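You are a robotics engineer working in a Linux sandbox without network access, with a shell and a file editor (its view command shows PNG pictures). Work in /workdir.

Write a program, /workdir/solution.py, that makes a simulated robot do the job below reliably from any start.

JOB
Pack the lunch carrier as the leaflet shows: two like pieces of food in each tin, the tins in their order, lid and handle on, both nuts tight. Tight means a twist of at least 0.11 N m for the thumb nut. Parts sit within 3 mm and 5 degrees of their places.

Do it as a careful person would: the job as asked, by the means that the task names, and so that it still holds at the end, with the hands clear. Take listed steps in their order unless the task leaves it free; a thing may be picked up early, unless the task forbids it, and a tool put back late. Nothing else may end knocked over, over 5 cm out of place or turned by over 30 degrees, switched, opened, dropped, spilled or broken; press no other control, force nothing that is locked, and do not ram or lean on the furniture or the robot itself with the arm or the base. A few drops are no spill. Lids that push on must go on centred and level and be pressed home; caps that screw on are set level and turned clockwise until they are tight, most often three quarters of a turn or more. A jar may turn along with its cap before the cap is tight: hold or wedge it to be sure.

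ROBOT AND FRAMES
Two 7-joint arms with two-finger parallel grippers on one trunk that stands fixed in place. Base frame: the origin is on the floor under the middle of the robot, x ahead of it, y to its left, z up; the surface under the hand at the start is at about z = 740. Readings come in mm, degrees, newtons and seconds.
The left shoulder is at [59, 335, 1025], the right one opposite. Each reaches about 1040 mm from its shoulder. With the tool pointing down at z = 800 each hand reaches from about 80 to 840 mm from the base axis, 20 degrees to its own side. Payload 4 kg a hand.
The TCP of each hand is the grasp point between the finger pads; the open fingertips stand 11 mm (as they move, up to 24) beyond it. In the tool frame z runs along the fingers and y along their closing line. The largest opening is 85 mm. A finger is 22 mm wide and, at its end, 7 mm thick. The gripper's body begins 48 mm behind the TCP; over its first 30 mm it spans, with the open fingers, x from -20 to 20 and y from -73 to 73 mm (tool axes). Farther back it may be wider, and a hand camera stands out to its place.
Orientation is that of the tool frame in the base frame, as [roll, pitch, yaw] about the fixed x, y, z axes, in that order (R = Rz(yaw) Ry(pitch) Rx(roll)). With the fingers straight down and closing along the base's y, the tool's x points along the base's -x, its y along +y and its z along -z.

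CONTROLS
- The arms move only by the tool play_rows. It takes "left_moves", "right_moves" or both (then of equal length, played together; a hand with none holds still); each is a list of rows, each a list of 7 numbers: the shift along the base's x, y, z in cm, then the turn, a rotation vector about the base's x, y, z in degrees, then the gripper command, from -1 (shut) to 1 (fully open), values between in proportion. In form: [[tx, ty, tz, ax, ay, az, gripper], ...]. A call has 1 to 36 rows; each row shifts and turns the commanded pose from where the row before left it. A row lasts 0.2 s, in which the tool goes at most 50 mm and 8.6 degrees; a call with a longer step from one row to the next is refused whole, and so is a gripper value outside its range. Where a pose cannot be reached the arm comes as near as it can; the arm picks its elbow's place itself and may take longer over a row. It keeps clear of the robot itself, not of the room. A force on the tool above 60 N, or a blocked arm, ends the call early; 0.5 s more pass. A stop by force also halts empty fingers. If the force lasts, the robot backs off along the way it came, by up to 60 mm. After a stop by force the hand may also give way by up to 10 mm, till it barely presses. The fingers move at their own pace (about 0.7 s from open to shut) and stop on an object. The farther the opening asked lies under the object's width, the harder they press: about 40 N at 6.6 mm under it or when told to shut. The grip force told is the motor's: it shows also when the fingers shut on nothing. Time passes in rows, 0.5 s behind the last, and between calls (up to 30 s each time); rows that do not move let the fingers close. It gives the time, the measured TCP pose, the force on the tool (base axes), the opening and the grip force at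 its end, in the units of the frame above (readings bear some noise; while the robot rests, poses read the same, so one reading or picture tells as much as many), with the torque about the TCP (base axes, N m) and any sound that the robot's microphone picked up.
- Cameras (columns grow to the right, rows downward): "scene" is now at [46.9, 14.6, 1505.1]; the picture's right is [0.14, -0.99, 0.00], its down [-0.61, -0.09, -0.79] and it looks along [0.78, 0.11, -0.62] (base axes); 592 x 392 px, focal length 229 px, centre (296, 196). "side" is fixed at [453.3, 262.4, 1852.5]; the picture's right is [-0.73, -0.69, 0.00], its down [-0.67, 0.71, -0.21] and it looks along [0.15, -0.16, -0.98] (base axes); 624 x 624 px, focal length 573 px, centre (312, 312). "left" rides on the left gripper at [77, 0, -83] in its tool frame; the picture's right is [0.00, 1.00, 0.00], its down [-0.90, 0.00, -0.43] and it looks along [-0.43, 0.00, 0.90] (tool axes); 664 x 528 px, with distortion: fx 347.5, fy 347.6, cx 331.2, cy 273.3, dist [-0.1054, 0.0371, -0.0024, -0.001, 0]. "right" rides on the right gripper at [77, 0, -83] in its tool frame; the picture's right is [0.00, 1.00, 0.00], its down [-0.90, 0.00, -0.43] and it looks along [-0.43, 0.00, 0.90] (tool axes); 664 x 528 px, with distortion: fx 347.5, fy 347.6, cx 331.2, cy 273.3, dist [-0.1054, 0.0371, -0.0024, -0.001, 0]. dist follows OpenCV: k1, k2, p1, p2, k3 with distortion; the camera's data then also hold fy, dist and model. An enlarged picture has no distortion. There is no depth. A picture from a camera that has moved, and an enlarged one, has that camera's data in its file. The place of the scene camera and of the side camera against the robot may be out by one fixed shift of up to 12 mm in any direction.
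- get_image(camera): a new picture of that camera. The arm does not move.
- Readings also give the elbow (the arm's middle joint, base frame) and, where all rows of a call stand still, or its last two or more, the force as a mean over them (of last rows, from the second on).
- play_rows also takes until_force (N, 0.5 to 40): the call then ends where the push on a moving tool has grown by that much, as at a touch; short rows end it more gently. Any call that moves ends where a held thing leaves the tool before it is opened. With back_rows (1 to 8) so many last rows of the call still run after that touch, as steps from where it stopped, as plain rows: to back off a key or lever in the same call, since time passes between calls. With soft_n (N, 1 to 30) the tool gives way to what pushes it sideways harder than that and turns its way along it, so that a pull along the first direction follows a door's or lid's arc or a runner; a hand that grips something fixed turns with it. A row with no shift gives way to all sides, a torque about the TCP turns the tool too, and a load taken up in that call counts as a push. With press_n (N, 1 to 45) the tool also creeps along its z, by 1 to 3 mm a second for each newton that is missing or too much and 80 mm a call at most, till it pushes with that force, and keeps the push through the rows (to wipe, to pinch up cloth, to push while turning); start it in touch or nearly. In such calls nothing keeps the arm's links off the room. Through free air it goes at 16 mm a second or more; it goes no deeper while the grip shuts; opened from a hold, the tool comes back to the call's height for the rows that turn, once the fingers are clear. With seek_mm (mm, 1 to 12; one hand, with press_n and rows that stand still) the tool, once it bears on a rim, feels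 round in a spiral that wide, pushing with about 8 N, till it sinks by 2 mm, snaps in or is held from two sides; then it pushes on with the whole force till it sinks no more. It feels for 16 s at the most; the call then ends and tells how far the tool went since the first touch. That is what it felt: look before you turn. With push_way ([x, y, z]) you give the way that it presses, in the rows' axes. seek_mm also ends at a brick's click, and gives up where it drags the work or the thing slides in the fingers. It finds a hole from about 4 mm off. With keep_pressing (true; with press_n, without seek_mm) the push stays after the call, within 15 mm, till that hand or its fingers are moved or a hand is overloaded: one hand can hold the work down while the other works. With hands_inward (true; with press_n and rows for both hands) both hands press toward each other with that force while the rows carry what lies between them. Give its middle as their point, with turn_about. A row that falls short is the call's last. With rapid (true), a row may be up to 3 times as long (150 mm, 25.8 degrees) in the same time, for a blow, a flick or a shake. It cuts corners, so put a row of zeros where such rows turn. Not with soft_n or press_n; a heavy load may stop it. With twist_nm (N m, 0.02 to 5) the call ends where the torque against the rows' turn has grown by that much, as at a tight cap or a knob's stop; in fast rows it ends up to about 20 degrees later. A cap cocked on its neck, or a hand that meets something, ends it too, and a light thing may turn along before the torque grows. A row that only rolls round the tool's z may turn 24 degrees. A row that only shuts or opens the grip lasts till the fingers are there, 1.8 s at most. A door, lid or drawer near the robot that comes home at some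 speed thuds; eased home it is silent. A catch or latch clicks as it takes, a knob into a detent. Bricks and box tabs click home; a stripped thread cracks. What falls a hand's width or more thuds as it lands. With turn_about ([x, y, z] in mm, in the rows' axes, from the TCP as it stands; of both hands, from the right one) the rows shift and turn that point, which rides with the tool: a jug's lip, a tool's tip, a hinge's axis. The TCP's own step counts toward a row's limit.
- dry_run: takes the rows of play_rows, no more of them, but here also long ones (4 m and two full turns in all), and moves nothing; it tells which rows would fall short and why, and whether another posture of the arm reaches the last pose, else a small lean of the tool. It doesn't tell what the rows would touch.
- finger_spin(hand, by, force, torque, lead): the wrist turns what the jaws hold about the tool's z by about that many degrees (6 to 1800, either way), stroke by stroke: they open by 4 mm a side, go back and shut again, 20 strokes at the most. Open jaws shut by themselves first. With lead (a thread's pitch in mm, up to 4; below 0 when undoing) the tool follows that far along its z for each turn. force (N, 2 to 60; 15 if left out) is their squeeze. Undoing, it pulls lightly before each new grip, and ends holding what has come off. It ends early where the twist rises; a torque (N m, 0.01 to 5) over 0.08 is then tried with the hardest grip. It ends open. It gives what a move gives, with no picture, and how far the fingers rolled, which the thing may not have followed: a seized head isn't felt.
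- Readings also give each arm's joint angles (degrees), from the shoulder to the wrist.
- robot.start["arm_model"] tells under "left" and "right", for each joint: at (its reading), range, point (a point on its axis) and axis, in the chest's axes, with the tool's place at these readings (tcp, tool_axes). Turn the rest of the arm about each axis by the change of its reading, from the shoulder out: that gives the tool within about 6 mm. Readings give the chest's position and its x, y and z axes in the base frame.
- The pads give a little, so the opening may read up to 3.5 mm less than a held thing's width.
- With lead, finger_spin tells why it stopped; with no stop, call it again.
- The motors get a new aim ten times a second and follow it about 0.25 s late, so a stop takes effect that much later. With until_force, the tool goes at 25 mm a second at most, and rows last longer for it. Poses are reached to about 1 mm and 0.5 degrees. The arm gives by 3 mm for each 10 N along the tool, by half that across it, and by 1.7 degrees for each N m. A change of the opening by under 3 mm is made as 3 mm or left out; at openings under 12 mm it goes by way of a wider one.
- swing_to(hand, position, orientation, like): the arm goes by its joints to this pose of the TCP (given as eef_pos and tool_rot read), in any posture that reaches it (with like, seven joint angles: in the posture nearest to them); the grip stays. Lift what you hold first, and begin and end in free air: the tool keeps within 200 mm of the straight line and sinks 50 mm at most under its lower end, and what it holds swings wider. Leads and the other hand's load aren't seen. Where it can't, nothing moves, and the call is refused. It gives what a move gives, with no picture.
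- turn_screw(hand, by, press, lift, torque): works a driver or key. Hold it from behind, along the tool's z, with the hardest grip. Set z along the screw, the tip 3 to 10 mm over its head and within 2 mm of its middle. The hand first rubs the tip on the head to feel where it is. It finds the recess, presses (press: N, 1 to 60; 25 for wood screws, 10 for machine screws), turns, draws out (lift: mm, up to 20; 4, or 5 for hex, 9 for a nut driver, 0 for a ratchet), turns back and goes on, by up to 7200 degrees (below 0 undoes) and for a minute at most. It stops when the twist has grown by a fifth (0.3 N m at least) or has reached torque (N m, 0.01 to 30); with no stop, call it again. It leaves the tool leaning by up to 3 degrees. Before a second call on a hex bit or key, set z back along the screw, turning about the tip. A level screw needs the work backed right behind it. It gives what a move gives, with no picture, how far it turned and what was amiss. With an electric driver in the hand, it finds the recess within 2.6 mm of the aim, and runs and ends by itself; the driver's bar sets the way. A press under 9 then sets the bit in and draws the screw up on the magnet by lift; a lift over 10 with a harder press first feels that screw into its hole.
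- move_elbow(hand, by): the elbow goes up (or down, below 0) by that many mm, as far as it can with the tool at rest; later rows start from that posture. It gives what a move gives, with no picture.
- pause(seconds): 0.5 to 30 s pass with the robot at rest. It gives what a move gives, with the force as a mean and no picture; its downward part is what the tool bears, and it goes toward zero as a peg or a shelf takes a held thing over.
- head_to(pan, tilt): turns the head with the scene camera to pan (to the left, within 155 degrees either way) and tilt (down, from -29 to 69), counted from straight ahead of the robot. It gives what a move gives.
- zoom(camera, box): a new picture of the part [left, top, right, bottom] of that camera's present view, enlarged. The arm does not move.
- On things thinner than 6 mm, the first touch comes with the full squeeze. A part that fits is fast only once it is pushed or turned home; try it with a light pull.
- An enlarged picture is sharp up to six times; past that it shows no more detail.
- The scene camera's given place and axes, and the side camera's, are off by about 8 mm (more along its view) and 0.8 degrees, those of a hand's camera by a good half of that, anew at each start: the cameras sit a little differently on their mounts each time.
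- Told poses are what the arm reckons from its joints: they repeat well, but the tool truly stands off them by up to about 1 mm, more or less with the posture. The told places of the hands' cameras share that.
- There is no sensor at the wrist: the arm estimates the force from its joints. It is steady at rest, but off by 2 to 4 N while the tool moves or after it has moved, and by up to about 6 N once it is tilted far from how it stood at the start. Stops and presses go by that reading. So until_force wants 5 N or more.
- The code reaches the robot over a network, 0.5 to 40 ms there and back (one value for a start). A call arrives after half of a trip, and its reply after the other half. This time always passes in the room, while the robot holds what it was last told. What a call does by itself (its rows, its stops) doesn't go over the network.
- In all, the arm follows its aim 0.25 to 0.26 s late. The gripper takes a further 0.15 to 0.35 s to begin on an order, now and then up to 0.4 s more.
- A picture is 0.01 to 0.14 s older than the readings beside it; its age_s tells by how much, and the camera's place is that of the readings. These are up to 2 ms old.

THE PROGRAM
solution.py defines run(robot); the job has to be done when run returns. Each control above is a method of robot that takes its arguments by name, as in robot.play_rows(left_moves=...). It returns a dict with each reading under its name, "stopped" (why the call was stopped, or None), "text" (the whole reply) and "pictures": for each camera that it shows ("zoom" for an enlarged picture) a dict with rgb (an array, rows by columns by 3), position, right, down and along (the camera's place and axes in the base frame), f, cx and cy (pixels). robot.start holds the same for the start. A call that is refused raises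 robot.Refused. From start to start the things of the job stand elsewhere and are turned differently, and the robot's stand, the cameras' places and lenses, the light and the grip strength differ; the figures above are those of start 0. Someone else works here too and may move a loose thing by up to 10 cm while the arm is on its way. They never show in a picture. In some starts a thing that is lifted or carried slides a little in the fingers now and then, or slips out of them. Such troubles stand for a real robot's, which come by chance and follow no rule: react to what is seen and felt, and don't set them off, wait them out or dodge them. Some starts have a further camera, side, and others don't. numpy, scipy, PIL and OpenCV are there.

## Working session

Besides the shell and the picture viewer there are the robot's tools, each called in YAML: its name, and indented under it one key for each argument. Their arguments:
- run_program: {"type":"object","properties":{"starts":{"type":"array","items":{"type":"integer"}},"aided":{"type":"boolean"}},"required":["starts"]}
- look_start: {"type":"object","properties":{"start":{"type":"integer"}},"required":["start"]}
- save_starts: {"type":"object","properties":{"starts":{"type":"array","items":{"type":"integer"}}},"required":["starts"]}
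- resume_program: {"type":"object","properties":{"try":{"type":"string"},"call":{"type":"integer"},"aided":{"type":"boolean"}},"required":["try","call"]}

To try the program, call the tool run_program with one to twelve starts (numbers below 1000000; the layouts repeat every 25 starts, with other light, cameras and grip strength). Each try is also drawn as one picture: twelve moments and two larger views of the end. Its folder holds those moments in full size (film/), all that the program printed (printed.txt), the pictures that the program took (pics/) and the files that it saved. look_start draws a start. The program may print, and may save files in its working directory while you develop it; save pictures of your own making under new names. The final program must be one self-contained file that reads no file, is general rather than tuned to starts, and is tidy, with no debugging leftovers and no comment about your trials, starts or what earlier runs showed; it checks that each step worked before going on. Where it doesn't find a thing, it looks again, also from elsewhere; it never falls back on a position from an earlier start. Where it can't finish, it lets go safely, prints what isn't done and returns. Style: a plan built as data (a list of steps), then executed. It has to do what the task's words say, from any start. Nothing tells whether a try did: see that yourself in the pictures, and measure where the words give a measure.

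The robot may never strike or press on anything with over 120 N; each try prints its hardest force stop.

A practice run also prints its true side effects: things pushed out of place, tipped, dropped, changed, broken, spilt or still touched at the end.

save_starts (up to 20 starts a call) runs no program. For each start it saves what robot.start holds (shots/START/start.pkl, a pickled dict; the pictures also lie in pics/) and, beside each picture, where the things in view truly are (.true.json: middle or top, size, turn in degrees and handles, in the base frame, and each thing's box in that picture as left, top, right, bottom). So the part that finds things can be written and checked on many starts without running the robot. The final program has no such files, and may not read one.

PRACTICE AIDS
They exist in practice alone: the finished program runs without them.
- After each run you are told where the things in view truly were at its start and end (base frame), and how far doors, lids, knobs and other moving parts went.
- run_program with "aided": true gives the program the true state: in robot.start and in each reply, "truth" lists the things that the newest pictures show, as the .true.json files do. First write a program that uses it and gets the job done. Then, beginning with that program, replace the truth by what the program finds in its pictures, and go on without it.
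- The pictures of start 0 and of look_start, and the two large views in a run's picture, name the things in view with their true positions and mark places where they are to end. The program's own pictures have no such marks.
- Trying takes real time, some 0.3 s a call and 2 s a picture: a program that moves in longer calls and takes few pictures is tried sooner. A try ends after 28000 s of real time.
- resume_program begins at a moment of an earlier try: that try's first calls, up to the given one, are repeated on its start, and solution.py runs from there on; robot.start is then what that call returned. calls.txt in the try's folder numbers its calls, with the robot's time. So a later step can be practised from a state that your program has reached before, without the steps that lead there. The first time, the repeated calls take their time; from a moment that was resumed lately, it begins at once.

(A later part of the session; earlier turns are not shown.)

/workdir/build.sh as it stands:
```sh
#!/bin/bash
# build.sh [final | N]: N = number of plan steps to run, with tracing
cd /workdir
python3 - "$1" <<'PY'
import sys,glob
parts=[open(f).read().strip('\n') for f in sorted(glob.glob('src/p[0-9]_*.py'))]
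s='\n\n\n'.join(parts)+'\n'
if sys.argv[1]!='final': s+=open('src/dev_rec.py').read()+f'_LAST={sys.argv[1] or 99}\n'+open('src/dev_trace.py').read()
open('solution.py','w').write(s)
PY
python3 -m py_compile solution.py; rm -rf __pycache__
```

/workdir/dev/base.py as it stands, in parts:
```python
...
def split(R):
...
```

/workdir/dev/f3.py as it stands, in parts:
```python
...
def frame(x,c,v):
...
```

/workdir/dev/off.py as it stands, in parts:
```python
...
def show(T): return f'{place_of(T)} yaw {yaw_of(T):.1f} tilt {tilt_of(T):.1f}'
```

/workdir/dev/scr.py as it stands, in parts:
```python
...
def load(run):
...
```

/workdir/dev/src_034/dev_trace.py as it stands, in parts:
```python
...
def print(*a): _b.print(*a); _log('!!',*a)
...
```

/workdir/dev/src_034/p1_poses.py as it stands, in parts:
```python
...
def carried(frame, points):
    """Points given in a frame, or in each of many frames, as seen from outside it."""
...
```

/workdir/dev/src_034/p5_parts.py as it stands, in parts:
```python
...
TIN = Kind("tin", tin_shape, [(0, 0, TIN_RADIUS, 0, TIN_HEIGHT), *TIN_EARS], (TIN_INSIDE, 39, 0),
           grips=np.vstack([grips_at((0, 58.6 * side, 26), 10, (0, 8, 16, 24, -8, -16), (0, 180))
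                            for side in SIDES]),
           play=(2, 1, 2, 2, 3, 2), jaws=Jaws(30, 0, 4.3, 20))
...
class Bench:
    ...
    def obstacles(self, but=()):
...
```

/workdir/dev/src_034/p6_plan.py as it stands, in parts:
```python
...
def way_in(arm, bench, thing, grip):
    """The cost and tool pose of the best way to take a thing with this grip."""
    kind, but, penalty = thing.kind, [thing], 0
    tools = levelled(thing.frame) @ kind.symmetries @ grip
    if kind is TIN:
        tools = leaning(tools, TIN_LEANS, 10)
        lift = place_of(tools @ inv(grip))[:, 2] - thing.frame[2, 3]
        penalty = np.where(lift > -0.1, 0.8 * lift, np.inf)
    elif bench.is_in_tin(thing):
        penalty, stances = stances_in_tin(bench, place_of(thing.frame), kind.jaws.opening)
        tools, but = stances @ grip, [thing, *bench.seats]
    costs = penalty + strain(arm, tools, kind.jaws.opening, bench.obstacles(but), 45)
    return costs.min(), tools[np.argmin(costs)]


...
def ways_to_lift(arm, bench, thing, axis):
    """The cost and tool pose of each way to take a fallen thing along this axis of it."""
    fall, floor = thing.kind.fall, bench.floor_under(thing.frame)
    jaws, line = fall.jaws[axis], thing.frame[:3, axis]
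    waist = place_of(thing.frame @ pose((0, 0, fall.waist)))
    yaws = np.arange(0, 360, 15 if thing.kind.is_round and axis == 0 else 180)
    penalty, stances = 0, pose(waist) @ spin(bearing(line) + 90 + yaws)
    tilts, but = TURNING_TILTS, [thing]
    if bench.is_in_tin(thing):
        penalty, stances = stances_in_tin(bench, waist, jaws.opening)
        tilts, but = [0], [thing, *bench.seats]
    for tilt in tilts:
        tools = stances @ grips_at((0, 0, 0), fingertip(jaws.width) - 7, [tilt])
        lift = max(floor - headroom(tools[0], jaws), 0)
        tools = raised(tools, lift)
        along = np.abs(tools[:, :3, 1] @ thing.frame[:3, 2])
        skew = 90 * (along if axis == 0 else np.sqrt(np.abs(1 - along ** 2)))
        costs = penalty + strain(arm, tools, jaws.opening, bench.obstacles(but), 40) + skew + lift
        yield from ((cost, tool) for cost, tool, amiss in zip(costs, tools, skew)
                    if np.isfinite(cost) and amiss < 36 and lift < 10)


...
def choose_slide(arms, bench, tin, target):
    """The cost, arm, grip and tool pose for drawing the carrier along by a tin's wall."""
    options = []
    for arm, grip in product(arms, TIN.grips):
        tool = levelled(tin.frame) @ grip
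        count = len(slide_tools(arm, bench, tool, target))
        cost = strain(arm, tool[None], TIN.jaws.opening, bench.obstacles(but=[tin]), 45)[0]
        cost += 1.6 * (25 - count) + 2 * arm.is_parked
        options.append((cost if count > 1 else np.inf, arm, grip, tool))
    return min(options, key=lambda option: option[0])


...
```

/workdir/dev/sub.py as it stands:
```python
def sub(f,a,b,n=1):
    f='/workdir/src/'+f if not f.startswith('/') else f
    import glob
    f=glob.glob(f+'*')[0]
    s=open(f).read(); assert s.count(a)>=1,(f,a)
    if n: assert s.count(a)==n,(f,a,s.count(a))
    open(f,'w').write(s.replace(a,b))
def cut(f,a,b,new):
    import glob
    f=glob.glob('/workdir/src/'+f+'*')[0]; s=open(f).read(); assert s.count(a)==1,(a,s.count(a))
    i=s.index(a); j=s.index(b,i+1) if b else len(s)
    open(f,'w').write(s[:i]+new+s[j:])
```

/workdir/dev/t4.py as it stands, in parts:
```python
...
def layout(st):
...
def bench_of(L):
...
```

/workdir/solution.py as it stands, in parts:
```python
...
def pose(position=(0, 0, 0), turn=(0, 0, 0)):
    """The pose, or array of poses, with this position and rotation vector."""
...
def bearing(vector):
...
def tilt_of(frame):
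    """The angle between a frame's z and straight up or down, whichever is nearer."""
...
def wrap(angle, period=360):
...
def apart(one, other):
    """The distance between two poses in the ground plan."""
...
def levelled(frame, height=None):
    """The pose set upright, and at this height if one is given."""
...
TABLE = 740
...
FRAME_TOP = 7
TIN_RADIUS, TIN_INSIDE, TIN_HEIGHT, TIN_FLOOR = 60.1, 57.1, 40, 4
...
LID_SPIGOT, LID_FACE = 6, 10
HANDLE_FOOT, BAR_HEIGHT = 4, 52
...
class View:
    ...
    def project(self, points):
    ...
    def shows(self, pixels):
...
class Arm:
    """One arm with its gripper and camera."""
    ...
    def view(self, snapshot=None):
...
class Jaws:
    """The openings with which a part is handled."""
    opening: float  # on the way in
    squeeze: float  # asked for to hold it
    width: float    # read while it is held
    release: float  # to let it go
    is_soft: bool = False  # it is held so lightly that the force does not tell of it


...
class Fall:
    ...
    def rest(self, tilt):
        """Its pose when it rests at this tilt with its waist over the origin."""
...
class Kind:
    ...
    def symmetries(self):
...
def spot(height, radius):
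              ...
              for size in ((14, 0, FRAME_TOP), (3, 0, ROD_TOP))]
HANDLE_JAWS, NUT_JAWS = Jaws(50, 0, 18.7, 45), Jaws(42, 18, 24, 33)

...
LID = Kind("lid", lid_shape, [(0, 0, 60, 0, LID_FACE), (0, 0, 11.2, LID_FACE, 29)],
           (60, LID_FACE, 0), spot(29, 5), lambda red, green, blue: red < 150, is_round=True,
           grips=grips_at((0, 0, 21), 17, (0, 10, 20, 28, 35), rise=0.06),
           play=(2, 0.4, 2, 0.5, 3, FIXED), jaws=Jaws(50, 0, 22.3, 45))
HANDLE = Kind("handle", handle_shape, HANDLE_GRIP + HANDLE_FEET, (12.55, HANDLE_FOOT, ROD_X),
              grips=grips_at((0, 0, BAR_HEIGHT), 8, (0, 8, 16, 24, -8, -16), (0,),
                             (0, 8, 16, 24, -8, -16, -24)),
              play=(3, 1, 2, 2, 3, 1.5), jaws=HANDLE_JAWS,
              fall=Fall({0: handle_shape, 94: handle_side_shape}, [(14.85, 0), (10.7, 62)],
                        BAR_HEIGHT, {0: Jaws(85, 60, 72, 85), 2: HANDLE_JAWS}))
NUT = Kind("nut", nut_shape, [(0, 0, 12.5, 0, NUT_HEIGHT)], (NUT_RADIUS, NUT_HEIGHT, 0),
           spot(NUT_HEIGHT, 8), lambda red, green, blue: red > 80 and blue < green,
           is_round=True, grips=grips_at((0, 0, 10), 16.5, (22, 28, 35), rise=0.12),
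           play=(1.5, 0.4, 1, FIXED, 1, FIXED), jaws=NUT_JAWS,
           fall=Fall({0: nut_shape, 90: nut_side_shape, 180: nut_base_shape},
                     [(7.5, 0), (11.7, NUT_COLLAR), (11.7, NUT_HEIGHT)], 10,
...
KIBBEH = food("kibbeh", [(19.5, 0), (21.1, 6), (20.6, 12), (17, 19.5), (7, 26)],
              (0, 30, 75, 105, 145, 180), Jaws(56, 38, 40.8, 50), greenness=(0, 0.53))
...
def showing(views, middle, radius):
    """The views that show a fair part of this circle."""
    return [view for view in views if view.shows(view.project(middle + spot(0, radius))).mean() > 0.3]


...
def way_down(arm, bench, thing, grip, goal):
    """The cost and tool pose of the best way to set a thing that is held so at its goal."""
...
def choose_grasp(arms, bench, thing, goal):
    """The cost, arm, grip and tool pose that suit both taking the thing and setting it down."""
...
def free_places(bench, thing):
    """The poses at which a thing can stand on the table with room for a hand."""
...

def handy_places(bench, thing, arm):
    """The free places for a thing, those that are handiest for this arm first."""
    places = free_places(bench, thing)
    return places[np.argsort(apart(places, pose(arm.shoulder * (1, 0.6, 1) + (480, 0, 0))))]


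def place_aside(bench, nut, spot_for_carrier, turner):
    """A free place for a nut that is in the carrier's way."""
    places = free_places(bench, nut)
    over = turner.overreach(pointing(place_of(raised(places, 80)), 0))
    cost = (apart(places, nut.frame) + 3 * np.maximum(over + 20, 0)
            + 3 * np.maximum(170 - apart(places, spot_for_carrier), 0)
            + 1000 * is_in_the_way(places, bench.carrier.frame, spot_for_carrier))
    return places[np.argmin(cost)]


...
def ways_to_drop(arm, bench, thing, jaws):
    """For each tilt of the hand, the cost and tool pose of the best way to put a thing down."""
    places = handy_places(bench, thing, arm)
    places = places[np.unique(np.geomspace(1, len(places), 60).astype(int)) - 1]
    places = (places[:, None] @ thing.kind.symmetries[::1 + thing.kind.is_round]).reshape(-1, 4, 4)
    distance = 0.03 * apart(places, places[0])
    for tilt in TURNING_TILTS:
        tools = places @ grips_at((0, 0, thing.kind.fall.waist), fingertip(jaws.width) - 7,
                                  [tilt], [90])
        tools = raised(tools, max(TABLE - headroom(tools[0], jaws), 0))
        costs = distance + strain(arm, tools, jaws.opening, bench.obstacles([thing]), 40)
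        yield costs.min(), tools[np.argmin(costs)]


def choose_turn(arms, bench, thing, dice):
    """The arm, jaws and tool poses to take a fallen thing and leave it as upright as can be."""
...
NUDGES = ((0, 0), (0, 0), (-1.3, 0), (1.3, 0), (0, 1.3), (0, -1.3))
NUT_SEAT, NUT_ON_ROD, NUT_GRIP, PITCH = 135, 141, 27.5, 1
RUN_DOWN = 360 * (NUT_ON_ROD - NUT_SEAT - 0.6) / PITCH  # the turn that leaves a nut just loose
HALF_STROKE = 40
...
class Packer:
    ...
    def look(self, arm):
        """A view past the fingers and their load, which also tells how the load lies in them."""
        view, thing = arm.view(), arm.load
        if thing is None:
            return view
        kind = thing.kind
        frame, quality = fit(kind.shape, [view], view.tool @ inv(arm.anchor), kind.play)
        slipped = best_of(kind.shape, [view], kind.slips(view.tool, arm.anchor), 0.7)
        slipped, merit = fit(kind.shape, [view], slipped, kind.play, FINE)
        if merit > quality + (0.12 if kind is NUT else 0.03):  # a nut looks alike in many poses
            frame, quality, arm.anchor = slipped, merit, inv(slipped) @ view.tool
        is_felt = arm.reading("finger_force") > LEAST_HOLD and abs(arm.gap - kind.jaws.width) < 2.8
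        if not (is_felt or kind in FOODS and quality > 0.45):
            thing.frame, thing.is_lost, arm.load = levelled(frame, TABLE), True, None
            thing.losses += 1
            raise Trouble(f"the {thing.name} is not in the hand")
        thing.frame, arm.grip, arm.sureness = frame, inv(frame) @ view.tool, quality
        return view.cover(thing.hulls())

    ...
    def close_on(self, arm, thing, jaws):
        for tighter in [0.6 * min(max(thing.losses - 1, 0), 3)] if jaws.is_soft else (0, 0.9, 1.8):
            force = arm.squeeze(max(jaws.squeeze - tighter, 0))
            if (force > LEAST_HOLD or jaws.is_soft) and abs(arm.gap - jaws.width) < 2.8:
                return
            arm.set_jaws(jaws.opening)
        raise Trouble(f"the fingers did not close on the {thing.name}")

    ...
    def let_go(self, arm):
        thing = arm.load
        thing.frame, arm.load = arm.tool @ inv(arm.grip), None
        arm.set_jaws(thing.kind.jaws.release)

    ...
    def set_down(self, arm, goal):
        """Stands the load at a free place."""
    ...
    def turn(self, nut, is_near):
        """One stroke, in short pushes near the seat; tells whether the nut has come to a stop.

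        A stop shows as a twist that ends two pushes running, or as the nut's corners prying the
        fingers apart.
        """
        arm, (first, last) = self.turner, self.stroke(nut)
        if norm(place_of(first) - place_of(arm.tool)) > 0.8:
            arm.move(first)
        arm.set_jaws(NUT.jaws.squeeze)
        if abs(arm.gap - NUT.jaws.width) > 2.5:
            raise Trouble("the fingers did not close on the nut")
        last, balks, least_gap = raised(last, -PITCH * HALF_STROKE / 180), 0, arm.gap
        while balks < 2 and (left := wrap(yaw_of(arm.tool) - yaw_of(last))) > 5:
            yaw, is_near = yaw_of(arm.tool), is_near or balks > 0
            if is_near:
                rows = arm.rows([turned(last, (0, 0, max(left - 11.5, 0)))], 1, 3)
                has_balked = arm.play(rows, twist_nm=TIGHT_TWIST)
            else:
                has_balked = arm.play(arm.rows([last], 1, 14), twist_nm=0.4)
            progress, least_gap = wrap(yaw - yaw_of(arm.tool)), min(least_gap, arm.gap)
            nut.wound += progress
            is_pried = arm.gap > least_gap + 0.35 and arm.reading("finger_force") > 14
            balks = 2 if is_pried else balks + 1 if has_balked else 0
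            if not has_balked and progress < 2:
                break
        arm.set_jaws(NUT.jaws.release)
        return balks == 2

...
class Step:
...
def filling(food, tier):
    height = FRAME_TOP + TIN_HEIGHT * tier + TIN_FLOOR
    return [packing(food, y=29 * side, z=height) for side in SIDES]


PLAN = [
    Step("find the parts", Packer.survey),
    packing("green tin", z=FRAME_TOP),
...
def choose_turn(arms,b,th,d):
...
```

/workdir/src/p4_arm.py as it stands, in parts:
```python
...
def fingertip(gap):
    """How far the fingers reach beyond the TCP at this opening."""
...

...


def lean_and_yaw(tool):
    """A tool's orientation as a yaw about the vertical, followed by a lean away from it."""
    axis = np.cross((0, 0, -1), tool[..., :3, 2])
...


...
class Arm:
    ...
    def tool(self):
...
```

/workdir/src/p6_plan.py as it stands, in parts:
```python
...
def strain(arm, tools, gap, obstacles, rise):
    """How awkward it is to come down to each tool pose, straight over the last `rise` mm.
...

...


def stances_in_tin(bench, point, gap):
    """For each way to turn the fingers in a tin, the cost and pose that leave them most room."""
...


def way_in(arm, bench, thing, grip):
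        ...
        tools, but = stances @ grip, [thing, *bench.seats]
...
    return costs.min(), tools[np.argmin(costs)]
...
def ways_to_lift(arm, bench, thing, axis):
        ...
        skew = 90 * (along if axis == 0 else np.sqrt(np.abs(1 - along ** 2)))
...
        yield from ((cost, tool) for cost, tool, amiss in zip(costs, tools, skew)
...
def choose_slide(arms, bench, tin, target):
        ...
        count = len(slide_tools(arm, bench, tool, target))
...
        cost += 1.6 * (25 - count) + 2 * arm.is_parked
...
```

```bash
cd /workdir && cp -r src dev/src_034 && cat > /tmp/e.py <<'EOF'
exec(open('/workdir/dev/sub.py').read())
sub('p4','''def lean_and_yaw(tool):''','''def would_pinch(tools, gap, obstacles):
    """For each tool pose, whether one of the balls lies between the fingers."""
    x, y, z = np.moveaxis(carried(inv(tools), obstacles[:, :3]), -1, 0)
    return np.any((np.abs(x) < 7) & (np.abs(y) < gap / 2) & (np.abs(z) < fingertip(0)), axis=-1)


def lean_and_yaw(tool):''')
sub('p6','''def stances_in_tin(''','''def grasp_strain(arm, tools, jaws, obstacles):
    """Like `strain`, for fingers that are to shut on one thing and on nothing else."""
    return (strain(arm, tools, jaws.opening, obstacles, 45)
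            + 100 * would_pinch(tools, jaws.opening, obstacles))


def stances_in_tin(''')
sub('p6','''    costs = penalty + strain(arm, tools, kind.jaws.opening, bench.obstacles(but), 45)''','''    costs = penalty + grasp_strain(arm, tools, kind.jaws, bench.obstacles(but))''')
sub('p6','''        costs = penalty + strain(arm, tools, jaws.opening, bench.obstacles(but), 40) + skew + lift''','''        costs = penalty + grasp_strain(arm, tools, jaws, bench.obstacles(but)) + skew + lift''')
sub('p6','''        cost = strain(arm, tool[None], TIN.jaws.opening, bench.obstacles(but=[tin]), 45)[0]''','''        cost = grasp_strain(arm, tool[None], TIN.jaws, bench.obstacles(but=[tin]))[0]''')
EOF
python3 /tmp/e.py; cat dev/off.py | head -60; cat dev/t4.py | head -60; cat src/dev_rec.py
```

```text
"""offline access to recorded runs"""
import sys, os, glob, pickle, json, time
src=''.join(open(f).read() for f in sorted(glob.glob('/workdir/src/p[0-9]_*.py')))
exec(compile(src,'sol','exec'))
np.set_printoptions(precision=2,suppress=True,linewidth=220)
class Run:
    def __init__(s,d):
        s.d=d if d.startswith('/') else '/workdir/runs/'+d; s.rep={}; s.read={}
        f=open(s.d+'/replies.pkl','rb'); last=None
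        while True:
            try: n,name,k,o=pickle.load(f)
            except Exception: break
            if 'left_eef_pos' in o: last=o
            s.rep[n]=(name,k,o); s.read[n]=last
        s.link=type('L',(),{})(); s.arms={h:Arm(s.link,h) for h in('left','right')}
        fs=sorted((f for f in glob.glob(s.d+'/pics/*.png') if not os.path.basename(f).startswith('000')),key=lambda f:int(os.path.basename(f).split('_')[0])); s.file=dict(zip([n for n in s.rep if n and s.rep[n][2]['pictures']],fs))
        s.start=int(s.d.split('start')[-1])
    def pics(s,h=None): return [n for n,(name,k,o) in s.rep.items() if name=='get_image' and k['camera'] in ((h,) if h else ('left','right'))]
    def reply(s,n):
        name,k,o=s.rep[n]; o=dict(o); o['pictures']={c:dict(p,rgb=cv2.imread(s.file[n])[...,::-1].copy()) for c,p in o['pictures'].items()} if n else {}
        return o
    def arm(s,n): return s.arms[s.rep[n][1]['camera']]
    def snap(s,n):
        s.link.readings=s.read[n]; s.link.call=lambda *a,**k: s.reply(n); return s.arm(n).snap()
    def view(s,n): return s.arm(n).view(s.snap(n))
    def calibrate(s,count={'left':6,'right':4}):
        for h in count: s.arms[h].calibrate([s.snap(n) for n in s.pics(h)[:count[h]]])
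    def layout(s):
        out={}
        for f in glob.glob(f'/workdir/shots/{s.start%25}/pics/*.true.json'):
            for t in json.load(open(f))['things']: out[t['name'],tuple(t['centre'])]=t
        return list(out.values())
def draw(view,items,zoom=1,crop=None):
    im=view.rgb[...,::-1].copy(); im[view.clear==0]=im[view.clear==0]*0.7+(50,0,0)
    im=cv2.resize(im,None,fx=zoom,fy=zoom,interpolation=cv2.INTER_CUBIC)
    for shape,T,*c in items:
        e=shape(view.eye(T)); uv=view.project(carried(T,e[:,:3]))
        for a in uv[view.shows(uv)]: cv2.circle(im,tuple(np.round(((a+.5)*zoom-.5)*8).astype(int)),8,c[0] if c else (0,255,0),-1,cv2.LINE_AA,3)
    if crop is not None:
        u,v=((view.project(np.array(crop[0],float))+.5)*zoom).astype(int); w=crop[1]; im=cv2.copyMakeBorder(im,w,w,w,w,cv2.BORDER_CONSTANT)[v:v+2*w,u:u+2*w]
    return im
def tile(ims,cols,out='/workdir/dev/m1.png'):
    ims=list(ims)
    while len(ims)%cols: ims.append(np.zeros_like(ims[0]))
    cv2.imwrite(out,np.vstack([np.hstack(ims[i:i+cols]) for i in range(0,len(ims),cols)]))
def show(T): return f'{place_of(T)} yaw {yaw_of(T):.1f} tilt {tilt_of(T):.1f}'
from off import *
def layout(st):
    out={}
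    for f in glob.glob(f'/workdir/shots/{st}/pics/*.true.json'):
        for t in json.load(open(f))['things']: out[t['name'],tuple(t['centre'])]=t
    return list(out.values())
KN={'frame':FRAME,' tin':TIN,'lid':LID,'handle':HANDLE,'nut':NUT,'vine':VINE_LEAF,'kibbeh':KIBBEH,'biscuit':BISCUIT}
def bench_of(L):
    b=Bench(); b.things=[]
    for nm,k in KN.items():
        for t in L:
            if nm in t['name']: b.things.append(Thing(t['name'] if k is TIN else k.name,k,pose((*t['centre'][:2],t['foot_top_z'][0]),(0,0,t['yaw']))))
    b.carrier,*b.parts=b.things
    t=[t for t in L if 'platter' in t['name']][0]; c=np.array([[125,80],[-125,80],[-125,-80],[125,-80]])
    rim=np.vstack([np.linspace(a,b_,30) for a,b_ in zip(c,np.roll(c,1,0))]); b.platter=carried(pose((*t['centre'][:2],752),(0,0,t['yaw'])),np.c_[rim,0*rim[:,0]])
    return b
def simulate(b,tag):
    arms=[Arm(None,'left'),Arm(None,'right')]; out=[]
    def go(th,seat=None,goal=None):
        g=b.carrier.frame@seat if goal is None else goal
        c,arm,grip,tool=choose_grasp(arms,b,th,g); d=way_down(arm,b,th,grip,g)[1]
        out.append(f'{th.name[:3]}:{arm.side[0]}{tilt_of(tool):.0f}/{tilt_of(d):.0f}({c:.0f})' if c>14 else arm.side[0]); th.frame=g
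        if goal is None: b.seats[th]=seat
        for a in arms: a.is_parked=a is not arm
    get=lambda n:[t for t in b.loose if t.name==n][0]
    for i,(col,fd) in enumerate((('green','vine leaf'),('red','kibbeh'),('yellow','biscuit'))):
        tin=get(col+' tin'); go(tin,pose((0,0,7+40*i)))
        if i==0:
          for it in range(1):
            s=work_spot(b,*arms); here=b.carrier.frame
            if apart(s,here)<1 and abs(wrap(yaw_of(s)-yaw_of(here),180))<1: break
            for nut in [t for t in b.loose if t.kind is NUT]:
                if is_in_the_way([nut.frame],here,s)[0]: go(nut,goal=place_aside(b,nut,s,arms[0]))
            path=slide_path(here,s,25); c,arm,grip,tool=choose_slide(arms,b,tin,s); tools=slide_tools(arm,b,tool,s)
            out.append(f'slide {apart(s,here):.0f}/{wrap(yaw_of(s)-yaw_of(here),180):.0f}->{place_of(s)[:2].astype(int)} {arm.side[0]}{tilt_of(tools[0]) if len(tools) else -1:.0f} n{len(tools)}({c:.0f}) room{room_for(FRAME,path,b.obstacles(but=[b.carrier,*b.seats])).min():.0f}/{room_for(FRAME,s,b.obstacles(but=[b.carrier,*b.seats])):.0f}')
            if len(tools): b.note(b.carrier,path[len(tools)-1])
        for s in SIDES: go(get(fd),pose((0,29*s,11+40*i)))
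    go(get('lid'),pose((0,0,121))); go(get('handle'),pose((0,0,131)))
    for s in SIDES: go(get('nut'),pose((75*s,0,141)))
    print(tag,' '.join(out))
if __name__=='__main__':
  for st in range(25):
    t=time.time()
    try: b_=bench_of(layout(st)); b_.extent=b_.obstacles(); simulate(b_,st)
    except (Trouble,IndexError) as e: print(st,'TROUBLE',repr(e))
  print(time.time()-t)


# ---- development harness
import pickle as _pickle, builtins as _b, time as _time, traceback as _tb
np.set_printoptions(precision=1, suppress=True, linewidth=220)
_LOG = open('log.txt', 'w')
def _log(*a): _b.print(*a, file=_LOG, flush=True)
class _Rec:
    def __init__(s, robot):
        s.r = robot; s.start = robot.start; s.Refused = robot.Refused; s.n = 0; s.f = open('replies.pkl', 'wb'); s.truth = {}; s.t = 0; s.keep('start', {}, robot.start)
    def keep(s, name, k, o):
        d = dict(o); d['pictures'] = {c: {a: b for a, b in p.items() if a != 'rgb'} for c, p in (o.get('pictures') or {}).items()}
        _pickle.dump((s.n, name, k, d), s.f); s.f.flush(); s.t = o.get('time_s', s.t)
        new = {}
        for t in o.get('truth') or []: new.setdefault(t['name'], []).append(t)
        s.truth = new if o.get('pictures') else s.truth
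    def __getattr__(s, name):
        def f(**k):
            s.n += 1
            if s.t > 1900: raise TimeoutError('watchdog')
            try: o = getattr(s.r, name)(**k)
            except s.Refused as e: _log(f'  #{s.n} {name} REFUSED {e}'); raise
            s.keep(name, k, o)
            if name != 'get_image' and 'left_eef_pos' in o:
                h = k.get('hand') or ('left' if 'left_moves' in k else 'right')
                extra = [l for l in o['text'].split('\n') if not l.startswith(('left', 'right', 'time_s', 'chest', 'head'))]
                opt = {a: b for a, b in k.items() if not a.endswith('moves') and name == 'play_rows'}
                _log(f"  #{s.n} {h[0]} {o['time_s']} n{len(k.get(h + '_moves', []))}", *[np.array(o[h + '_' + a]) for a in ('eef_pos', 'tool_rot', 'force')], 'Tz', o[h + '_torque'][2], 'g', o[h + '_finger_gap'], o[h + '_finger_force'], 'j7', o[h + '_joint angles'][6], opt or '', extra or '')
            return o
        return f
```

```bash
cd /workdir && cat dev/scr.py | head -30; cat dev/t55.py; grep -n "XX" runs/034_start82/log.txt | cut -c1-220 | head -20
```

```text
import sys,pickle,numpy as np
def load(run):
    f=open(f'/workdir/runs/{run}/replies.pkl','rb'); R=[]
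    while True:
        try: R.append(pickle.load(f))
        except EOFError: return R
def wrap(a,p=360): return (a+p/2)%p-p/2
if __name__=='__main__':
    R=load(sys.argv[1]); a,b=int(sys.argv[2]),int(sys.argv[3])
    last=None; pend=None; tot=0; tcp=np.zeros(3)
    for n,name,k,o in R:
        if not a<=n<=b: continue
        if 'left_eef_pos' in o: tcp=np.array(o['left_eef_pos'])
        if name=='play_rows':
            m=k.get('left_moves') or k.get('right_moves'); sw=sum(r[5] for r in m)
            if o['left_finger_gap']<27 and abs(sw)>5:
                pend=[n,round(sw),o['left_torque'][2],o['left_finger_gap'],o['left_finger_force'],o['left_force'],o['stopped']]
            elif pend and len(pend)==7: pend.append(o['left_torque'][2])
        if name=='get_image':
            T={}
            for t in o.get('truth') or []: T.setdefault(t['name'],[]).append(t)
            nuts=T.get('thumb nut',[]); pass
            if not nuts: continue
            nut=min(nuts,key=lambda t:np.linalg.norm(np.array(t['centre'])-tcp))
            car=(T.get('carrier handle') or T.get('carrier frame'))[0]
            cur=(nut['yaw'],car['yaw'])
            if pend and last:
                d=wrap(cur[0]-last[0]); c=wrap(cur[1]-last[1],180); tot+=d-c
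                print(f"#{pend[0]} sw{pend[1]} nut{d:.0f} car{c:.0f} tot{tot:.0f} z{nut['centre'][2]:.0f} Tz{pend[2]:.2f}>{pend[7]:.2f} g{pend[3]}/{pend[4]:.0f} F{np.round(pend[5]).astype(int)}",pend[6] or '')
                pend=None
import sys,glob,numpy as np
sys.path.insert(0,'dev')
from scr import load,wrap
for d in sorted(glob.glob(f'runs/{sys.argv[1]}*')):
    R=load(d.split('/')[-1]); last=None; out=[]
    for n,name,k,o in R:
        for t in (o.get('truth') or []) if name=='get_image' else []:
            if 'platter' in t['name']:
                p=np.r_[t['centre'][:2],t['yaw']]
                if last is not None and np.abs(p-last).max()>2: out.append((ln,n,(p-last).tolist()))
                last=p; ln=n
    if out: print(d,out)
483:XX  rummage nut #349 [(0.87, 887, 139, 748, 0), (0.7, 887, 139, 748, 180), (0.47, 887, 139, 752, 90)] true ([886.0, 138.0, 748.0], 0)
488:XX  rummage nut #357 [(0.91, 887, 139, 748, 0), (0.76, 887, 139, 748, 180), (0.6, 887, 139, 752, 90)] true ([886.0, 138.0, 748.0], 0)
800:XX  rummage nut #601 [(0.95, 475, 11, 748, 180), (0.78, 475, 12, 748, 0), (0.63, 473, 12, 752, 90)] true ([474.0, 11.0, 748.0], 180)
805:XX  rummage nut #609 [(0.95, 475, 11, 748, 180), (0.82, 475, 11, 748, 0), (0.66, 477, 10, 752, 90)] true ([474.0, 11.0, 748.0], 180)
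806:XX  turn #609 r w24 62 tw-114 -> -45 tw-80 [ 685. -227.  766.] left 73
825:XX  rummage nut #631 [(0.64, 683, -204, 752, 90), (0.42, 683, -203, 748, 180)] true ([684.0, -204.0, 752.0], 90)
830:XX  rummage nut #639 [(0.66, 683, -204, 752, 90)] true ([684.0, -204.0, 752.0], 90)
831:XX  turn #639 r w24 -25 tw68 -> 62 tw-18 [ 685. -215.  762.] left 3
849:XX  rummage nut #660 [(0.95, 699, -215, 748, 0), (0.78, 700, -215, 748, 180), (0.52, 702, -214, 752, 90)] true ([700.0, -215.0, 748.0], 0)
854:XX  rummage nut #668 [(0.95, 700, -215, 748, 0), (0.77, 700, -215, 748, 180), (0.49, 702, -214, 752, 90)] true ([700.0, -215.0, 748.0], 0)
881:XX  rummage nut #693 [(0.93, 640, -146, 748, 180), (0.74, 640, -146, 748, 0), (0.64, 638, -144, 752, 90)] true None
886:XX  rummage nut #701 [(0.96, 640, -146, 748, 180), (0.79, 640, -146, 748, 0), (0.6, 639, -146, 752, 90)] true None
887:XX  turn #701 r w24 -45 tw-85 -> 62 tw-18 [ 685. -215.  762.] left 73
915:XX  rummage nut #730 [(0.93, 642, -145, 748, 180), (0.77, 641, -145, 748, 0), (0.64, 644, -145, 752, 90)] true None
920:XX  rummage nut #738 [(0.94, 642, -145, 748, 180), (0.77, 642, -145, 748, 0), (0.61, 641, -146, 752, 90)] true None
921:XX  turn #738 r w24 -45 tw-86 -> 62 tw-18 [ 685. -215.  762.] left 73
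944:XX  rummage nut #764 [(0.87, 647, -73, 748, 180), (0.68, 647, -73, 748, 0), (0.59, 647, -74, 752, 90)] true ([648.0, -72.0, 748.0], 180)
949:XX  rummage nut #772 [(0.95, 647, -73, 748, 180), (0.78, 647, -73, 748, 0), (0.62, 649, -71, 752, 90)] true ([648.0, -72.0, 748.0], 180)
950:XX  turn #772 r w24 62 tw93 -> -45 tw-80 [ 685. -227.  766.] left 73
969:XX  rummage nut #794 [(0.65, 684, -202, 752, 90), (0.49, 684, -200, 748, 180)] true ([685.0, -202.0, 752.0], 90)
```

```bash
cd /workdir && export OMP_NUM_THREADS=1 && cat > /tmp/g.py <<'EOF'
import sys,glob,numpy as np
sys.path.insert(0,'/workdir/dev')
from scr import load
G=[]
for d in sorted(glob.glob('/workdir/runs/03[2-4]*')):
    R=load(d.split('/')[-1]); run=0
    for n,name,k,o in R:
        if name!='play_rows': run=0; continue
        h='left' if 'left_moves' in k else 'right'; m=k[h+'_moves']; op=(m[0][6]+1)*42.5
        if len(m)==1 and not any(m[0][:6]) and 16<op<18.1:
            run+=1
            if run==3: G.append((o[h+'_finger_gap'],d[-7:],n))
        else: run=0
g=np.array([x[0] for x in G]); print(len(g),np.sort(g)[:12],np.sort(g)[-12:]); print([x for x in G if not 22.9<x[0]<25.2])
EOF
python3 /tmp/g.py; cd dev && timeout 400 python3 t4.py | cut -c1-210
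```

```text
51 [23.1 23.1 23.1 23.1 23.1 23.1 23.2 23.2 23.2 23.2 23.2 23.2] [24.9 24.9 24.9 25.  25.  25.  25.2 26.7 28.4 28.4 28.9 29.7]
[(25.2, 'start74', 619), (29.7, 'start82', 709), (28.9, 'start82', 714), (28.4, 'start82', 719), (28.4, 'start82', 746), (26.7, 'start82', 751)]
0 l l slide 129/-24->[606  92] l0 n25(1) room53/54 r r l l r l l r r r l l
1 l l l slide 140/-47->[582 164] l0 n25(1) room52/56 l l l l l l l l r r l l
2 l l l slide 55/-20->[606  92] l0 n25(1) room57/57 l l l l r l l r r r r l
3 l l l slide 185/64->[594 200] l8 n25(3) room28/55 l l l l l l l l l r l l
4 l l slide 168/-29->[534 248] l0 n25(1) room36/55 l l l l l l l l l r l l
5 l slide 153/71->[582 152] l0 n25(2) room50/51 l l l l l l l l r r l r
6 l l l slide 123/-82->[594 188] l0 n25(1) room43/47 l l l l l l l l l r l l
7 l slide 28/66->[606 104] l0 n25(1) room38/50 l l l l l l l r r r r l
8 l l slide 128/-17->[546 188] l0 n25(1) room28/51 l l l l l l l l r r l l
9 l l slide 161/-20->[522 188] l0 n25(1) room47/55 l l l l l l l l l r l l
10 l l slide 221/78->[534 200] l8 n25(3) room40/56 l l l l l l l l r r l l
11 l l slide 99/-14->[618  68] l0 n25(2) room50/55 r r l l l l l r r r r r
12 l slide 76/89->[618 152] l0 n25(1) room40/47 l l l l l l l r r r l l
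13 l slide 75/57->[594 128] l0 n25(1) room48/48 l l l l l l l l r r l l
14 l l l slide 122/59->[594 104] l0 n25(1) room56/56 l l l l r l l r r r r l
15 l l slide 153/-18->[534 176] l0 n25(1) room42/50 l l l l l l l l r r l l
16 l l slide 203/-8->[558 164] l0 n25(2) room42/56 l l l l l l l l r r r nut:l28/28(16)
17 l l slide 97/78->[594 176] l0 n25(1) room43/53 l l l l l l l l l r l l
18 l l slide 65/-40->[630  32] l0 n25(1) room57/65 r r l l r l r r lid:r35/35(14) r r r
19 l l slide 171/85->[546 260] l0 n25(1) room43/55 l l l l l l l l l r l l
20 l slide 31/43->[546 152] l0 n25(1) room80/95 l l l l l l l r r r l l
21 l slide 117/62->[594 104] l0 n25(1) room55/55 r r l l l l l r lid:r35/35(14) r l l
22 l l l slide 212/-64->[546 152] l0 n25(2) room46/54 l l l l l l l l r r l l
23 l l slide 100/68->[630  56] l0 n25(2) room56/64 r r l l r l l r r r r nut:r28/28(19)
24 l l l slide 115/-27->[618 116] l0 n25(1) room33/51 l l l l l l l r r r l l
5.00935173034668
```

```bash
cd /workdir && ./build.sh final && awk 'length>100{print FILENAME": "FNR": "length}' src/p[0-9]_*; python3 - <<'EOF'
import re,ast
s=open('/workdir/solution.py').read(); t=ast.parse(s)
names=set()
for n in ast.walk(t):
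    if isinstance(n,(ast.FunctionDef,ast.ClassDef)): names.add(n.name)
for n in t.body:
    if isinstance(n,ast.Assign):
        for x in ast.walk(n):
            if isinstance(x,ast.Name) and isinstance(x.ctx,ast.Store): names.add(x.id)
    if isinstance(n,(ast.Import,ast.ImportFrom)):
        for a in n.names: names.add(a.asname or a.name)
print([n for n in names if len(re.findall(r'\b'+re.escape(n)+r'\b',s))<2])
EOF
python3 -m pyflakes solution.py 2>&1 | head
```

```text
src/p5_parts.py: 160: 102
[]
python3.13: No module named pyflakes
```

```bash
cd /workdir && export OMP_NUM_THREADS=1 && cat > /tmp/e.py <<'EOF'
exec(open('/workdir/dev/sub.py').read())
sub('p5','''    is_soft: bool = False  # it is held so lightly that the force does not tell of it
''','''    slack: float = 2.8     # how far the reading may be off that width
    is_soft: bool = False  # it is held so lightly that the force does not tell of it

    def fits(self, gap):
        return abs(gap - self.width) < self.slack
''')
sub('p5','Jaws(42, 18, 24, 33)','Jaws(42, 18, 24, 33, slack=2.2)')
sub('p5','''    return [view for view in views if view.shows(view.project(middle + spot(0, radius))).mean() > 0.3]''',
'''    circle = middle + spot(0, radius)
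    return [view for view in views if view.shows(view.project(circle)).mean() > 0.3]''')
sub('p7','''LEAST_HOLD and abs(arm.gap - kind.jaws.width) < 2.8''','''LEAST_HOLD and kind.jaws.fits(arm.gap)''')
sub('p7','''or jaws.is_soft) and abs(arm.gap - jaws.width) < 2.8:''','''or jaws.is_soft) and jaws.fits(arm.gap):''')
sub('p7','''        if abs(arm.gap - NUT.jaws.width) > 2.5:''','''        if not NUT.jaws.fits(arm.gap):''')
sub('p7','''        for tighter in [0.6 * min(max(thing.losses - 1, 0), 3)] if jaws.is_soft else (0, 0.9, 1.8):
''','''        """Shuts the fingers, a little tighter if they find no hold or keep losing a soft thing."""
        extras = [0.6 * np.clip(thing.losses - 1, 0, 3)] if jaws.is_soft else [0, 0.9, 1.8]
        for tighter in extras:
''')
sub('p7','''        thing = arm.load
        self.set_down(arm, handy_places(self.bench, thing, arm)[0])
''','''        bench, thing = self.bench, arm.load
        self.look(arm)
        self.set_down(arm, min(handy_places(bench, thing, arm)[:60],
                               key=lambda place: way_down(arm, bench, thing, arm.grip, place)[0]))
''')
sub('p7','''NUT_SEAT, NUT_ON_ROD, NUT_GRIP, PITCH = 135, 141, 27.5, 1
''','''FOOD_SEAT = 29  # from the divider
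LID_SEAT = FRAME_TOP + 3 * TIN_HEIGHT - LID_SPIGOT
HANDLE_SEAT = LID_SEAT + LID_FACE
NUT_SEAT = HANDLE_SEAT + HANDLE_FOOT
NUT_ON_ROD = NUT_SEAT + 6  # where its thread begins to take
NUT_GRIP, PITCH = 27.5, 1
''')
sub('p7','y=29 * side','y=FOOD_SEAT * side')
sub('p7','z=121','z=LID_SEAT')
sub('p7','z=131','z=HANDLE_SEAT')
sub('p7','''PLAN = [
    Step("find the parts"''','''# The order of the tins and the food in each are those of the leaflet, from the bottom up.
PLAN = [
    Step("find the parts"''')
EOF
python3 /tmp/e.py && ./build.sh final && awk 'length>100{print FILENAME": "FNR": "length}' solution.py; cd dev && cat > /tmp/t.py <<'EOF'
import sys; sys.path.insert(0,'/workdir/dev')
from t4 import *
import t4
arms=[Arm(None,'left'),Arm(None,'right')]
for st in (0,2,7,18):
    b=bench_of(layout(st)); b.extent=b.obstacles()
    for th in [[t for t in b.parts if t.kind is k][0] for k in (TIN,HANDLE,NUT,LID,KIBBEH)]:
        out=[]
        for arm in arms:
            for sw in (0,28,-28) if th.kind is TIN else (0,):
                g=th.kind.grips[0]@pose(turn=(0,sw,0)); t=time.time()
                P=handy_places(b,th,arm)[:60]; c=[way_down(arm,b,th,g,p)[0] for p in P]
                out.append((round(c[0]) if np.isfinite(c[0]) else 'inf',round(min(c)) if np.isfinite(min(c)) else 'inf',round(time.time()-t,1)))
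        print(st,th.name,out)
print(LID_SEAT,HANDLE_SEAT,NUT_SEAT,NUT_ON_ROD)
# nut against the rim of the platter
b=bench_of(layout(7)); b.extent=b.obstacles(); nut=[t for t in b.parts if t.kind is NUT][0]
for i in (15,45,75,105):
    p=b.platter[i,:3]; d=b.platter[i+1,:3]-p; n=np.cross(d/norm(d),(0,0,1)); n*=np.sign(n@(p-b.platter.mean(0)))
    for tilt in (0,180):
        nut.frame=pose((*(p+13*n)[:2],TABLE))@NUT.fall.rest(tilt)
        try:
            if tilt:
                arm,j,pick,put=choose_turn(arms,b,nut,np.random.default_rng(0)); print(i,tilt,arm.side,'closing line vs rim',round(abs(wrap(bearing(pick[:3,1])-bearing(d),180))),round(tilt_of(pick)),would_pinch(pick[None],j.opening,b.obstacles([nut])))
            else:
                c,arm,g,tool=choose_grasp(arms,b,nut,b.carrier.frame@pose((75,0,141))); print(i,tilt,arm.side,round(c) if np.isfinite(c) else c,'closing line vs rim',round(abs(wrap(bearing(tool[:3,1])-bearing(d),180))))
        except Trouble as e: print(i,tilt,e)
EOF
python3 /tmp/t.py
```

```text
0 green tin [(0, 0, 0.4), (6, 6, 0.4), (15, 15, 0.4), ('inf', 0, 0.3), (9, 6, 0.3), ('inf', 15, 0.3)]
0 handle [(0, 0, 0.3), ('inf', 6, 0.2)]
0 nut [(4, 4, 0.6), (4, 4, 0.3)]
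0 lid [(0, 0, 0.4), ('inf', 1, 0.3)]
0 kibbeh [(0, 0, 0.8), (0, 0, 0.3)]
2 green tin [(4, 0, 0.3), (6, 6, 0.4), ('inf', 15, 0.4), ('inf', 2, 0.2), (6, 6, 0.3), ('inf', 15, 0.3)]
2 handle [(0, 0, 0.3), (0, 0, 0.4)]
2 nut [(4, 4, 0.4), (4, 4, 0.2)]
2 lid [(0, 0, 0.3), (1, 1, 0.4)]
2 kibbeh [(0, 0, 0.4), ('inf', 'inf', 0.1)]
7 green tin [(3, 0, 0.4), (10, 6, 0.4), (16, 15, 0.4), (7, 0, 0.4), (11, 6, 0.4), (21, 15, 0.4)]
7 handle [(0, 0, 0.4), (0, 0, 0.4)]
7 nut [(4, 4, 0.6), (4, 4, 1.0)]
7 lid [(0, 0, 0.4), (0, 0, 0.9)]
7 kibbeh [(1, 0, 0.8), (0, 0, 1.7)]
18 green tin [('inf', 0, 0.4), ('inf', 6, 0.4), ('inf', 15, 0.4), (0, 0, 0.4), (6, 6, 0.4), ('inf', 15, 0.4)]
18 handle [(2, 0, 0.4), (0, 0, 0.4)]
18 nut [(4, 4, 0.9), (4, 4, 0.9)]
18 lid [(0, 0, 0.5), (0, 0, 0.4)]
18 kibbeh [(1, 0, 1.5), (0, 0, 1.2)]
121 131 135 141
15 0 right 23 closing line vs rim 9
15 180 right closing line vs rim 6 45 [False]
45 0 right 117 closing line vs rim 69
45 180 right closing line vs rim 69 35 [ True]
75 0 left 23 closing line vs rim 9
75 180 left closing line vs rim 9 35 [False]
105 0 left 22 closing line vs rim 6
105 180 left closing line vs rim 9 62 [False]
```

```bash
cd /workdir && export OMP_NUM_THREADS=1 && cat > /tmp/e.py <<'EOF'
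exec(open('/workdir/dev/sub.py').read())
cut('p6','def handy_places','def place_aside','''def handy_places(bench, thing, arm):
    """A choice of free places for a thing, most of them handy for this arm, and their costs."""
    places = free_places(bench, thing)
    places = places[np.argsort(apart(places, pose(arm.shoulder * (1, 0.6, 1) + (480, 0, 0))))]
    places = places[np.unique(np.geomspace(1, len(places), 60).astype(int)) - 1]
    return places, 0.03 * apart(places, places[0])


''')
sub('p6','''    places = handy_places(bench, thing, arm)
    places = places[np.unique(np.geomspace(1, len(places), 60).astype(int)) - 1]
    places = (places[:, None] @ thing.kind.symmetries[::1 + thing.kind.is_round]).reshape(-1, 4, 4)
    distance = 0.03 * apart(places, places[0])
''','''    places, distance = handy_places(bench, thing, arm)
    turns = thing.kind.symmetries[::1 + thing.kind.is_round]
    places, distance = (places[:, None] @ turns).reshape(-1, 4, 4), np.repeat(distance, len(turns))
''')
sub('p7','''        self.set_down(arm, min(handy_places(bench, thing, arm)[:60],
                               key=lambda place: way_down(arm, bench, thing, arm.grip, place)[0]))
''','''        places, costs = handy_places(bench, thing, arm)
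        costs += [way_down(arm, bench, thing, arm.grip, place)[0] for place in places]
        self.set_down(arm, places[np.argmin(costs)])
''')
EOF
python3 /tmp/e.py && ./build.sh final && awk 'length>100{print FILENAME": "FNR": "length}' solution.py; cd dev && cat > /tmp/t.py <<'EOF'
import sys; sys.path.insert(0,'/workdir/dev')
from t4 import *
arms=[Arm(None,'left'),Arm(None,'right')]
for st in range(0,25,2):
    b=bench_of(layout(st)); b.extent=b.obstacles(); out=[]
    for th in [[t for t in b.parts if t.kind is k][0] for k in (TIN,HANDLE,NUT,LID,KIBBEH)]:
        for arm in arms:
            g=th.kind.grips[0]
            P,c=handy_places(b,th,arm); c+=[way_down(arm,b,th,g,p)[0] for p in P]
            out.append(round(min(c)) if np.isfinite(min(c)) else 'inf')
    print(st,out)
b=bench_of(layout(7)); b.extent=b.obstacles()
for k,tilt in ((NUT,180),(NUT,90),(HANDLE,94),(KIBBEH,105)):
    th=[t for t in b.parts if t.kind is k][0]; th.frame=levelled(th.frame)@k.fall.rest(tilt)
    try: arm,j,pick,put=choose_turn(arms,b,th,np.random.default_rng(0)); print(k.name,arm.side,show(pick),show(put))
    except Trouble as e: print(e)
EOF
python3 /tmp/t.py
```

```text
0 [0, 0, 0, 7, 4, 4, 0, 11, 0, 0]
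2 [0, 16, 0, 0, 4, 4, 0, 1, 0, 'inf']
4 [0, 13, 0, 0, 4, 4, 0, 1, 0, 1]
6 [0, 'inf', 0, 'inf', 4, 4, 0, 'inf', 0, 2]
8 [0, 0, 0, 0, 4, 5, 13, 0, 0, 0]
10 [0, 0, 0, 0, 4, 4, 0, 0, 0, 0]
12 [0, 0, 0, 11, 4, 4, 0, 9, 0, 5]
14 [0, 8, 0, 2, 4, 4, 0, 5, 0, 1]
16 [0, 0, 0, 0, 4, 4, 0, 0, 0, 3]
18 [0, 0, 0, 0, 4, 4, 0, 0, 1, 0]
20 [0, 0, 0, 0, 4, 4, 0, 0, 0, 0]
22 [0, 0, 0, 0, 4, 4, 0, 1, 0, 1]
24 [0, 2, 0, 7, 4, 4, 0, 'inf', 0, 2]
nut left [483.06  44.8  765.95] yaw -159.0 tilt 45.0 [507.33 197.68 762.28] yaw 30.0 tilt 62.0
nut right [478.51  47.37 773.37] yaw 6.0 tilt 70.0 [ 686.72 -227.02  767.16] yaw 60.0 tilt 12.0
handle right [ 778.37 -306.63  759.31] yaw -40.0 tilt 15.0 [ 711.14 -236.69  792.57] yaw 60.0 tilt 70.0
kibbeh left [504.13 -86.54 770.24] yaw -6.0 tilt 70.0 [526.27 205.   765.94] yaw -0.0 tilt 25.0
```

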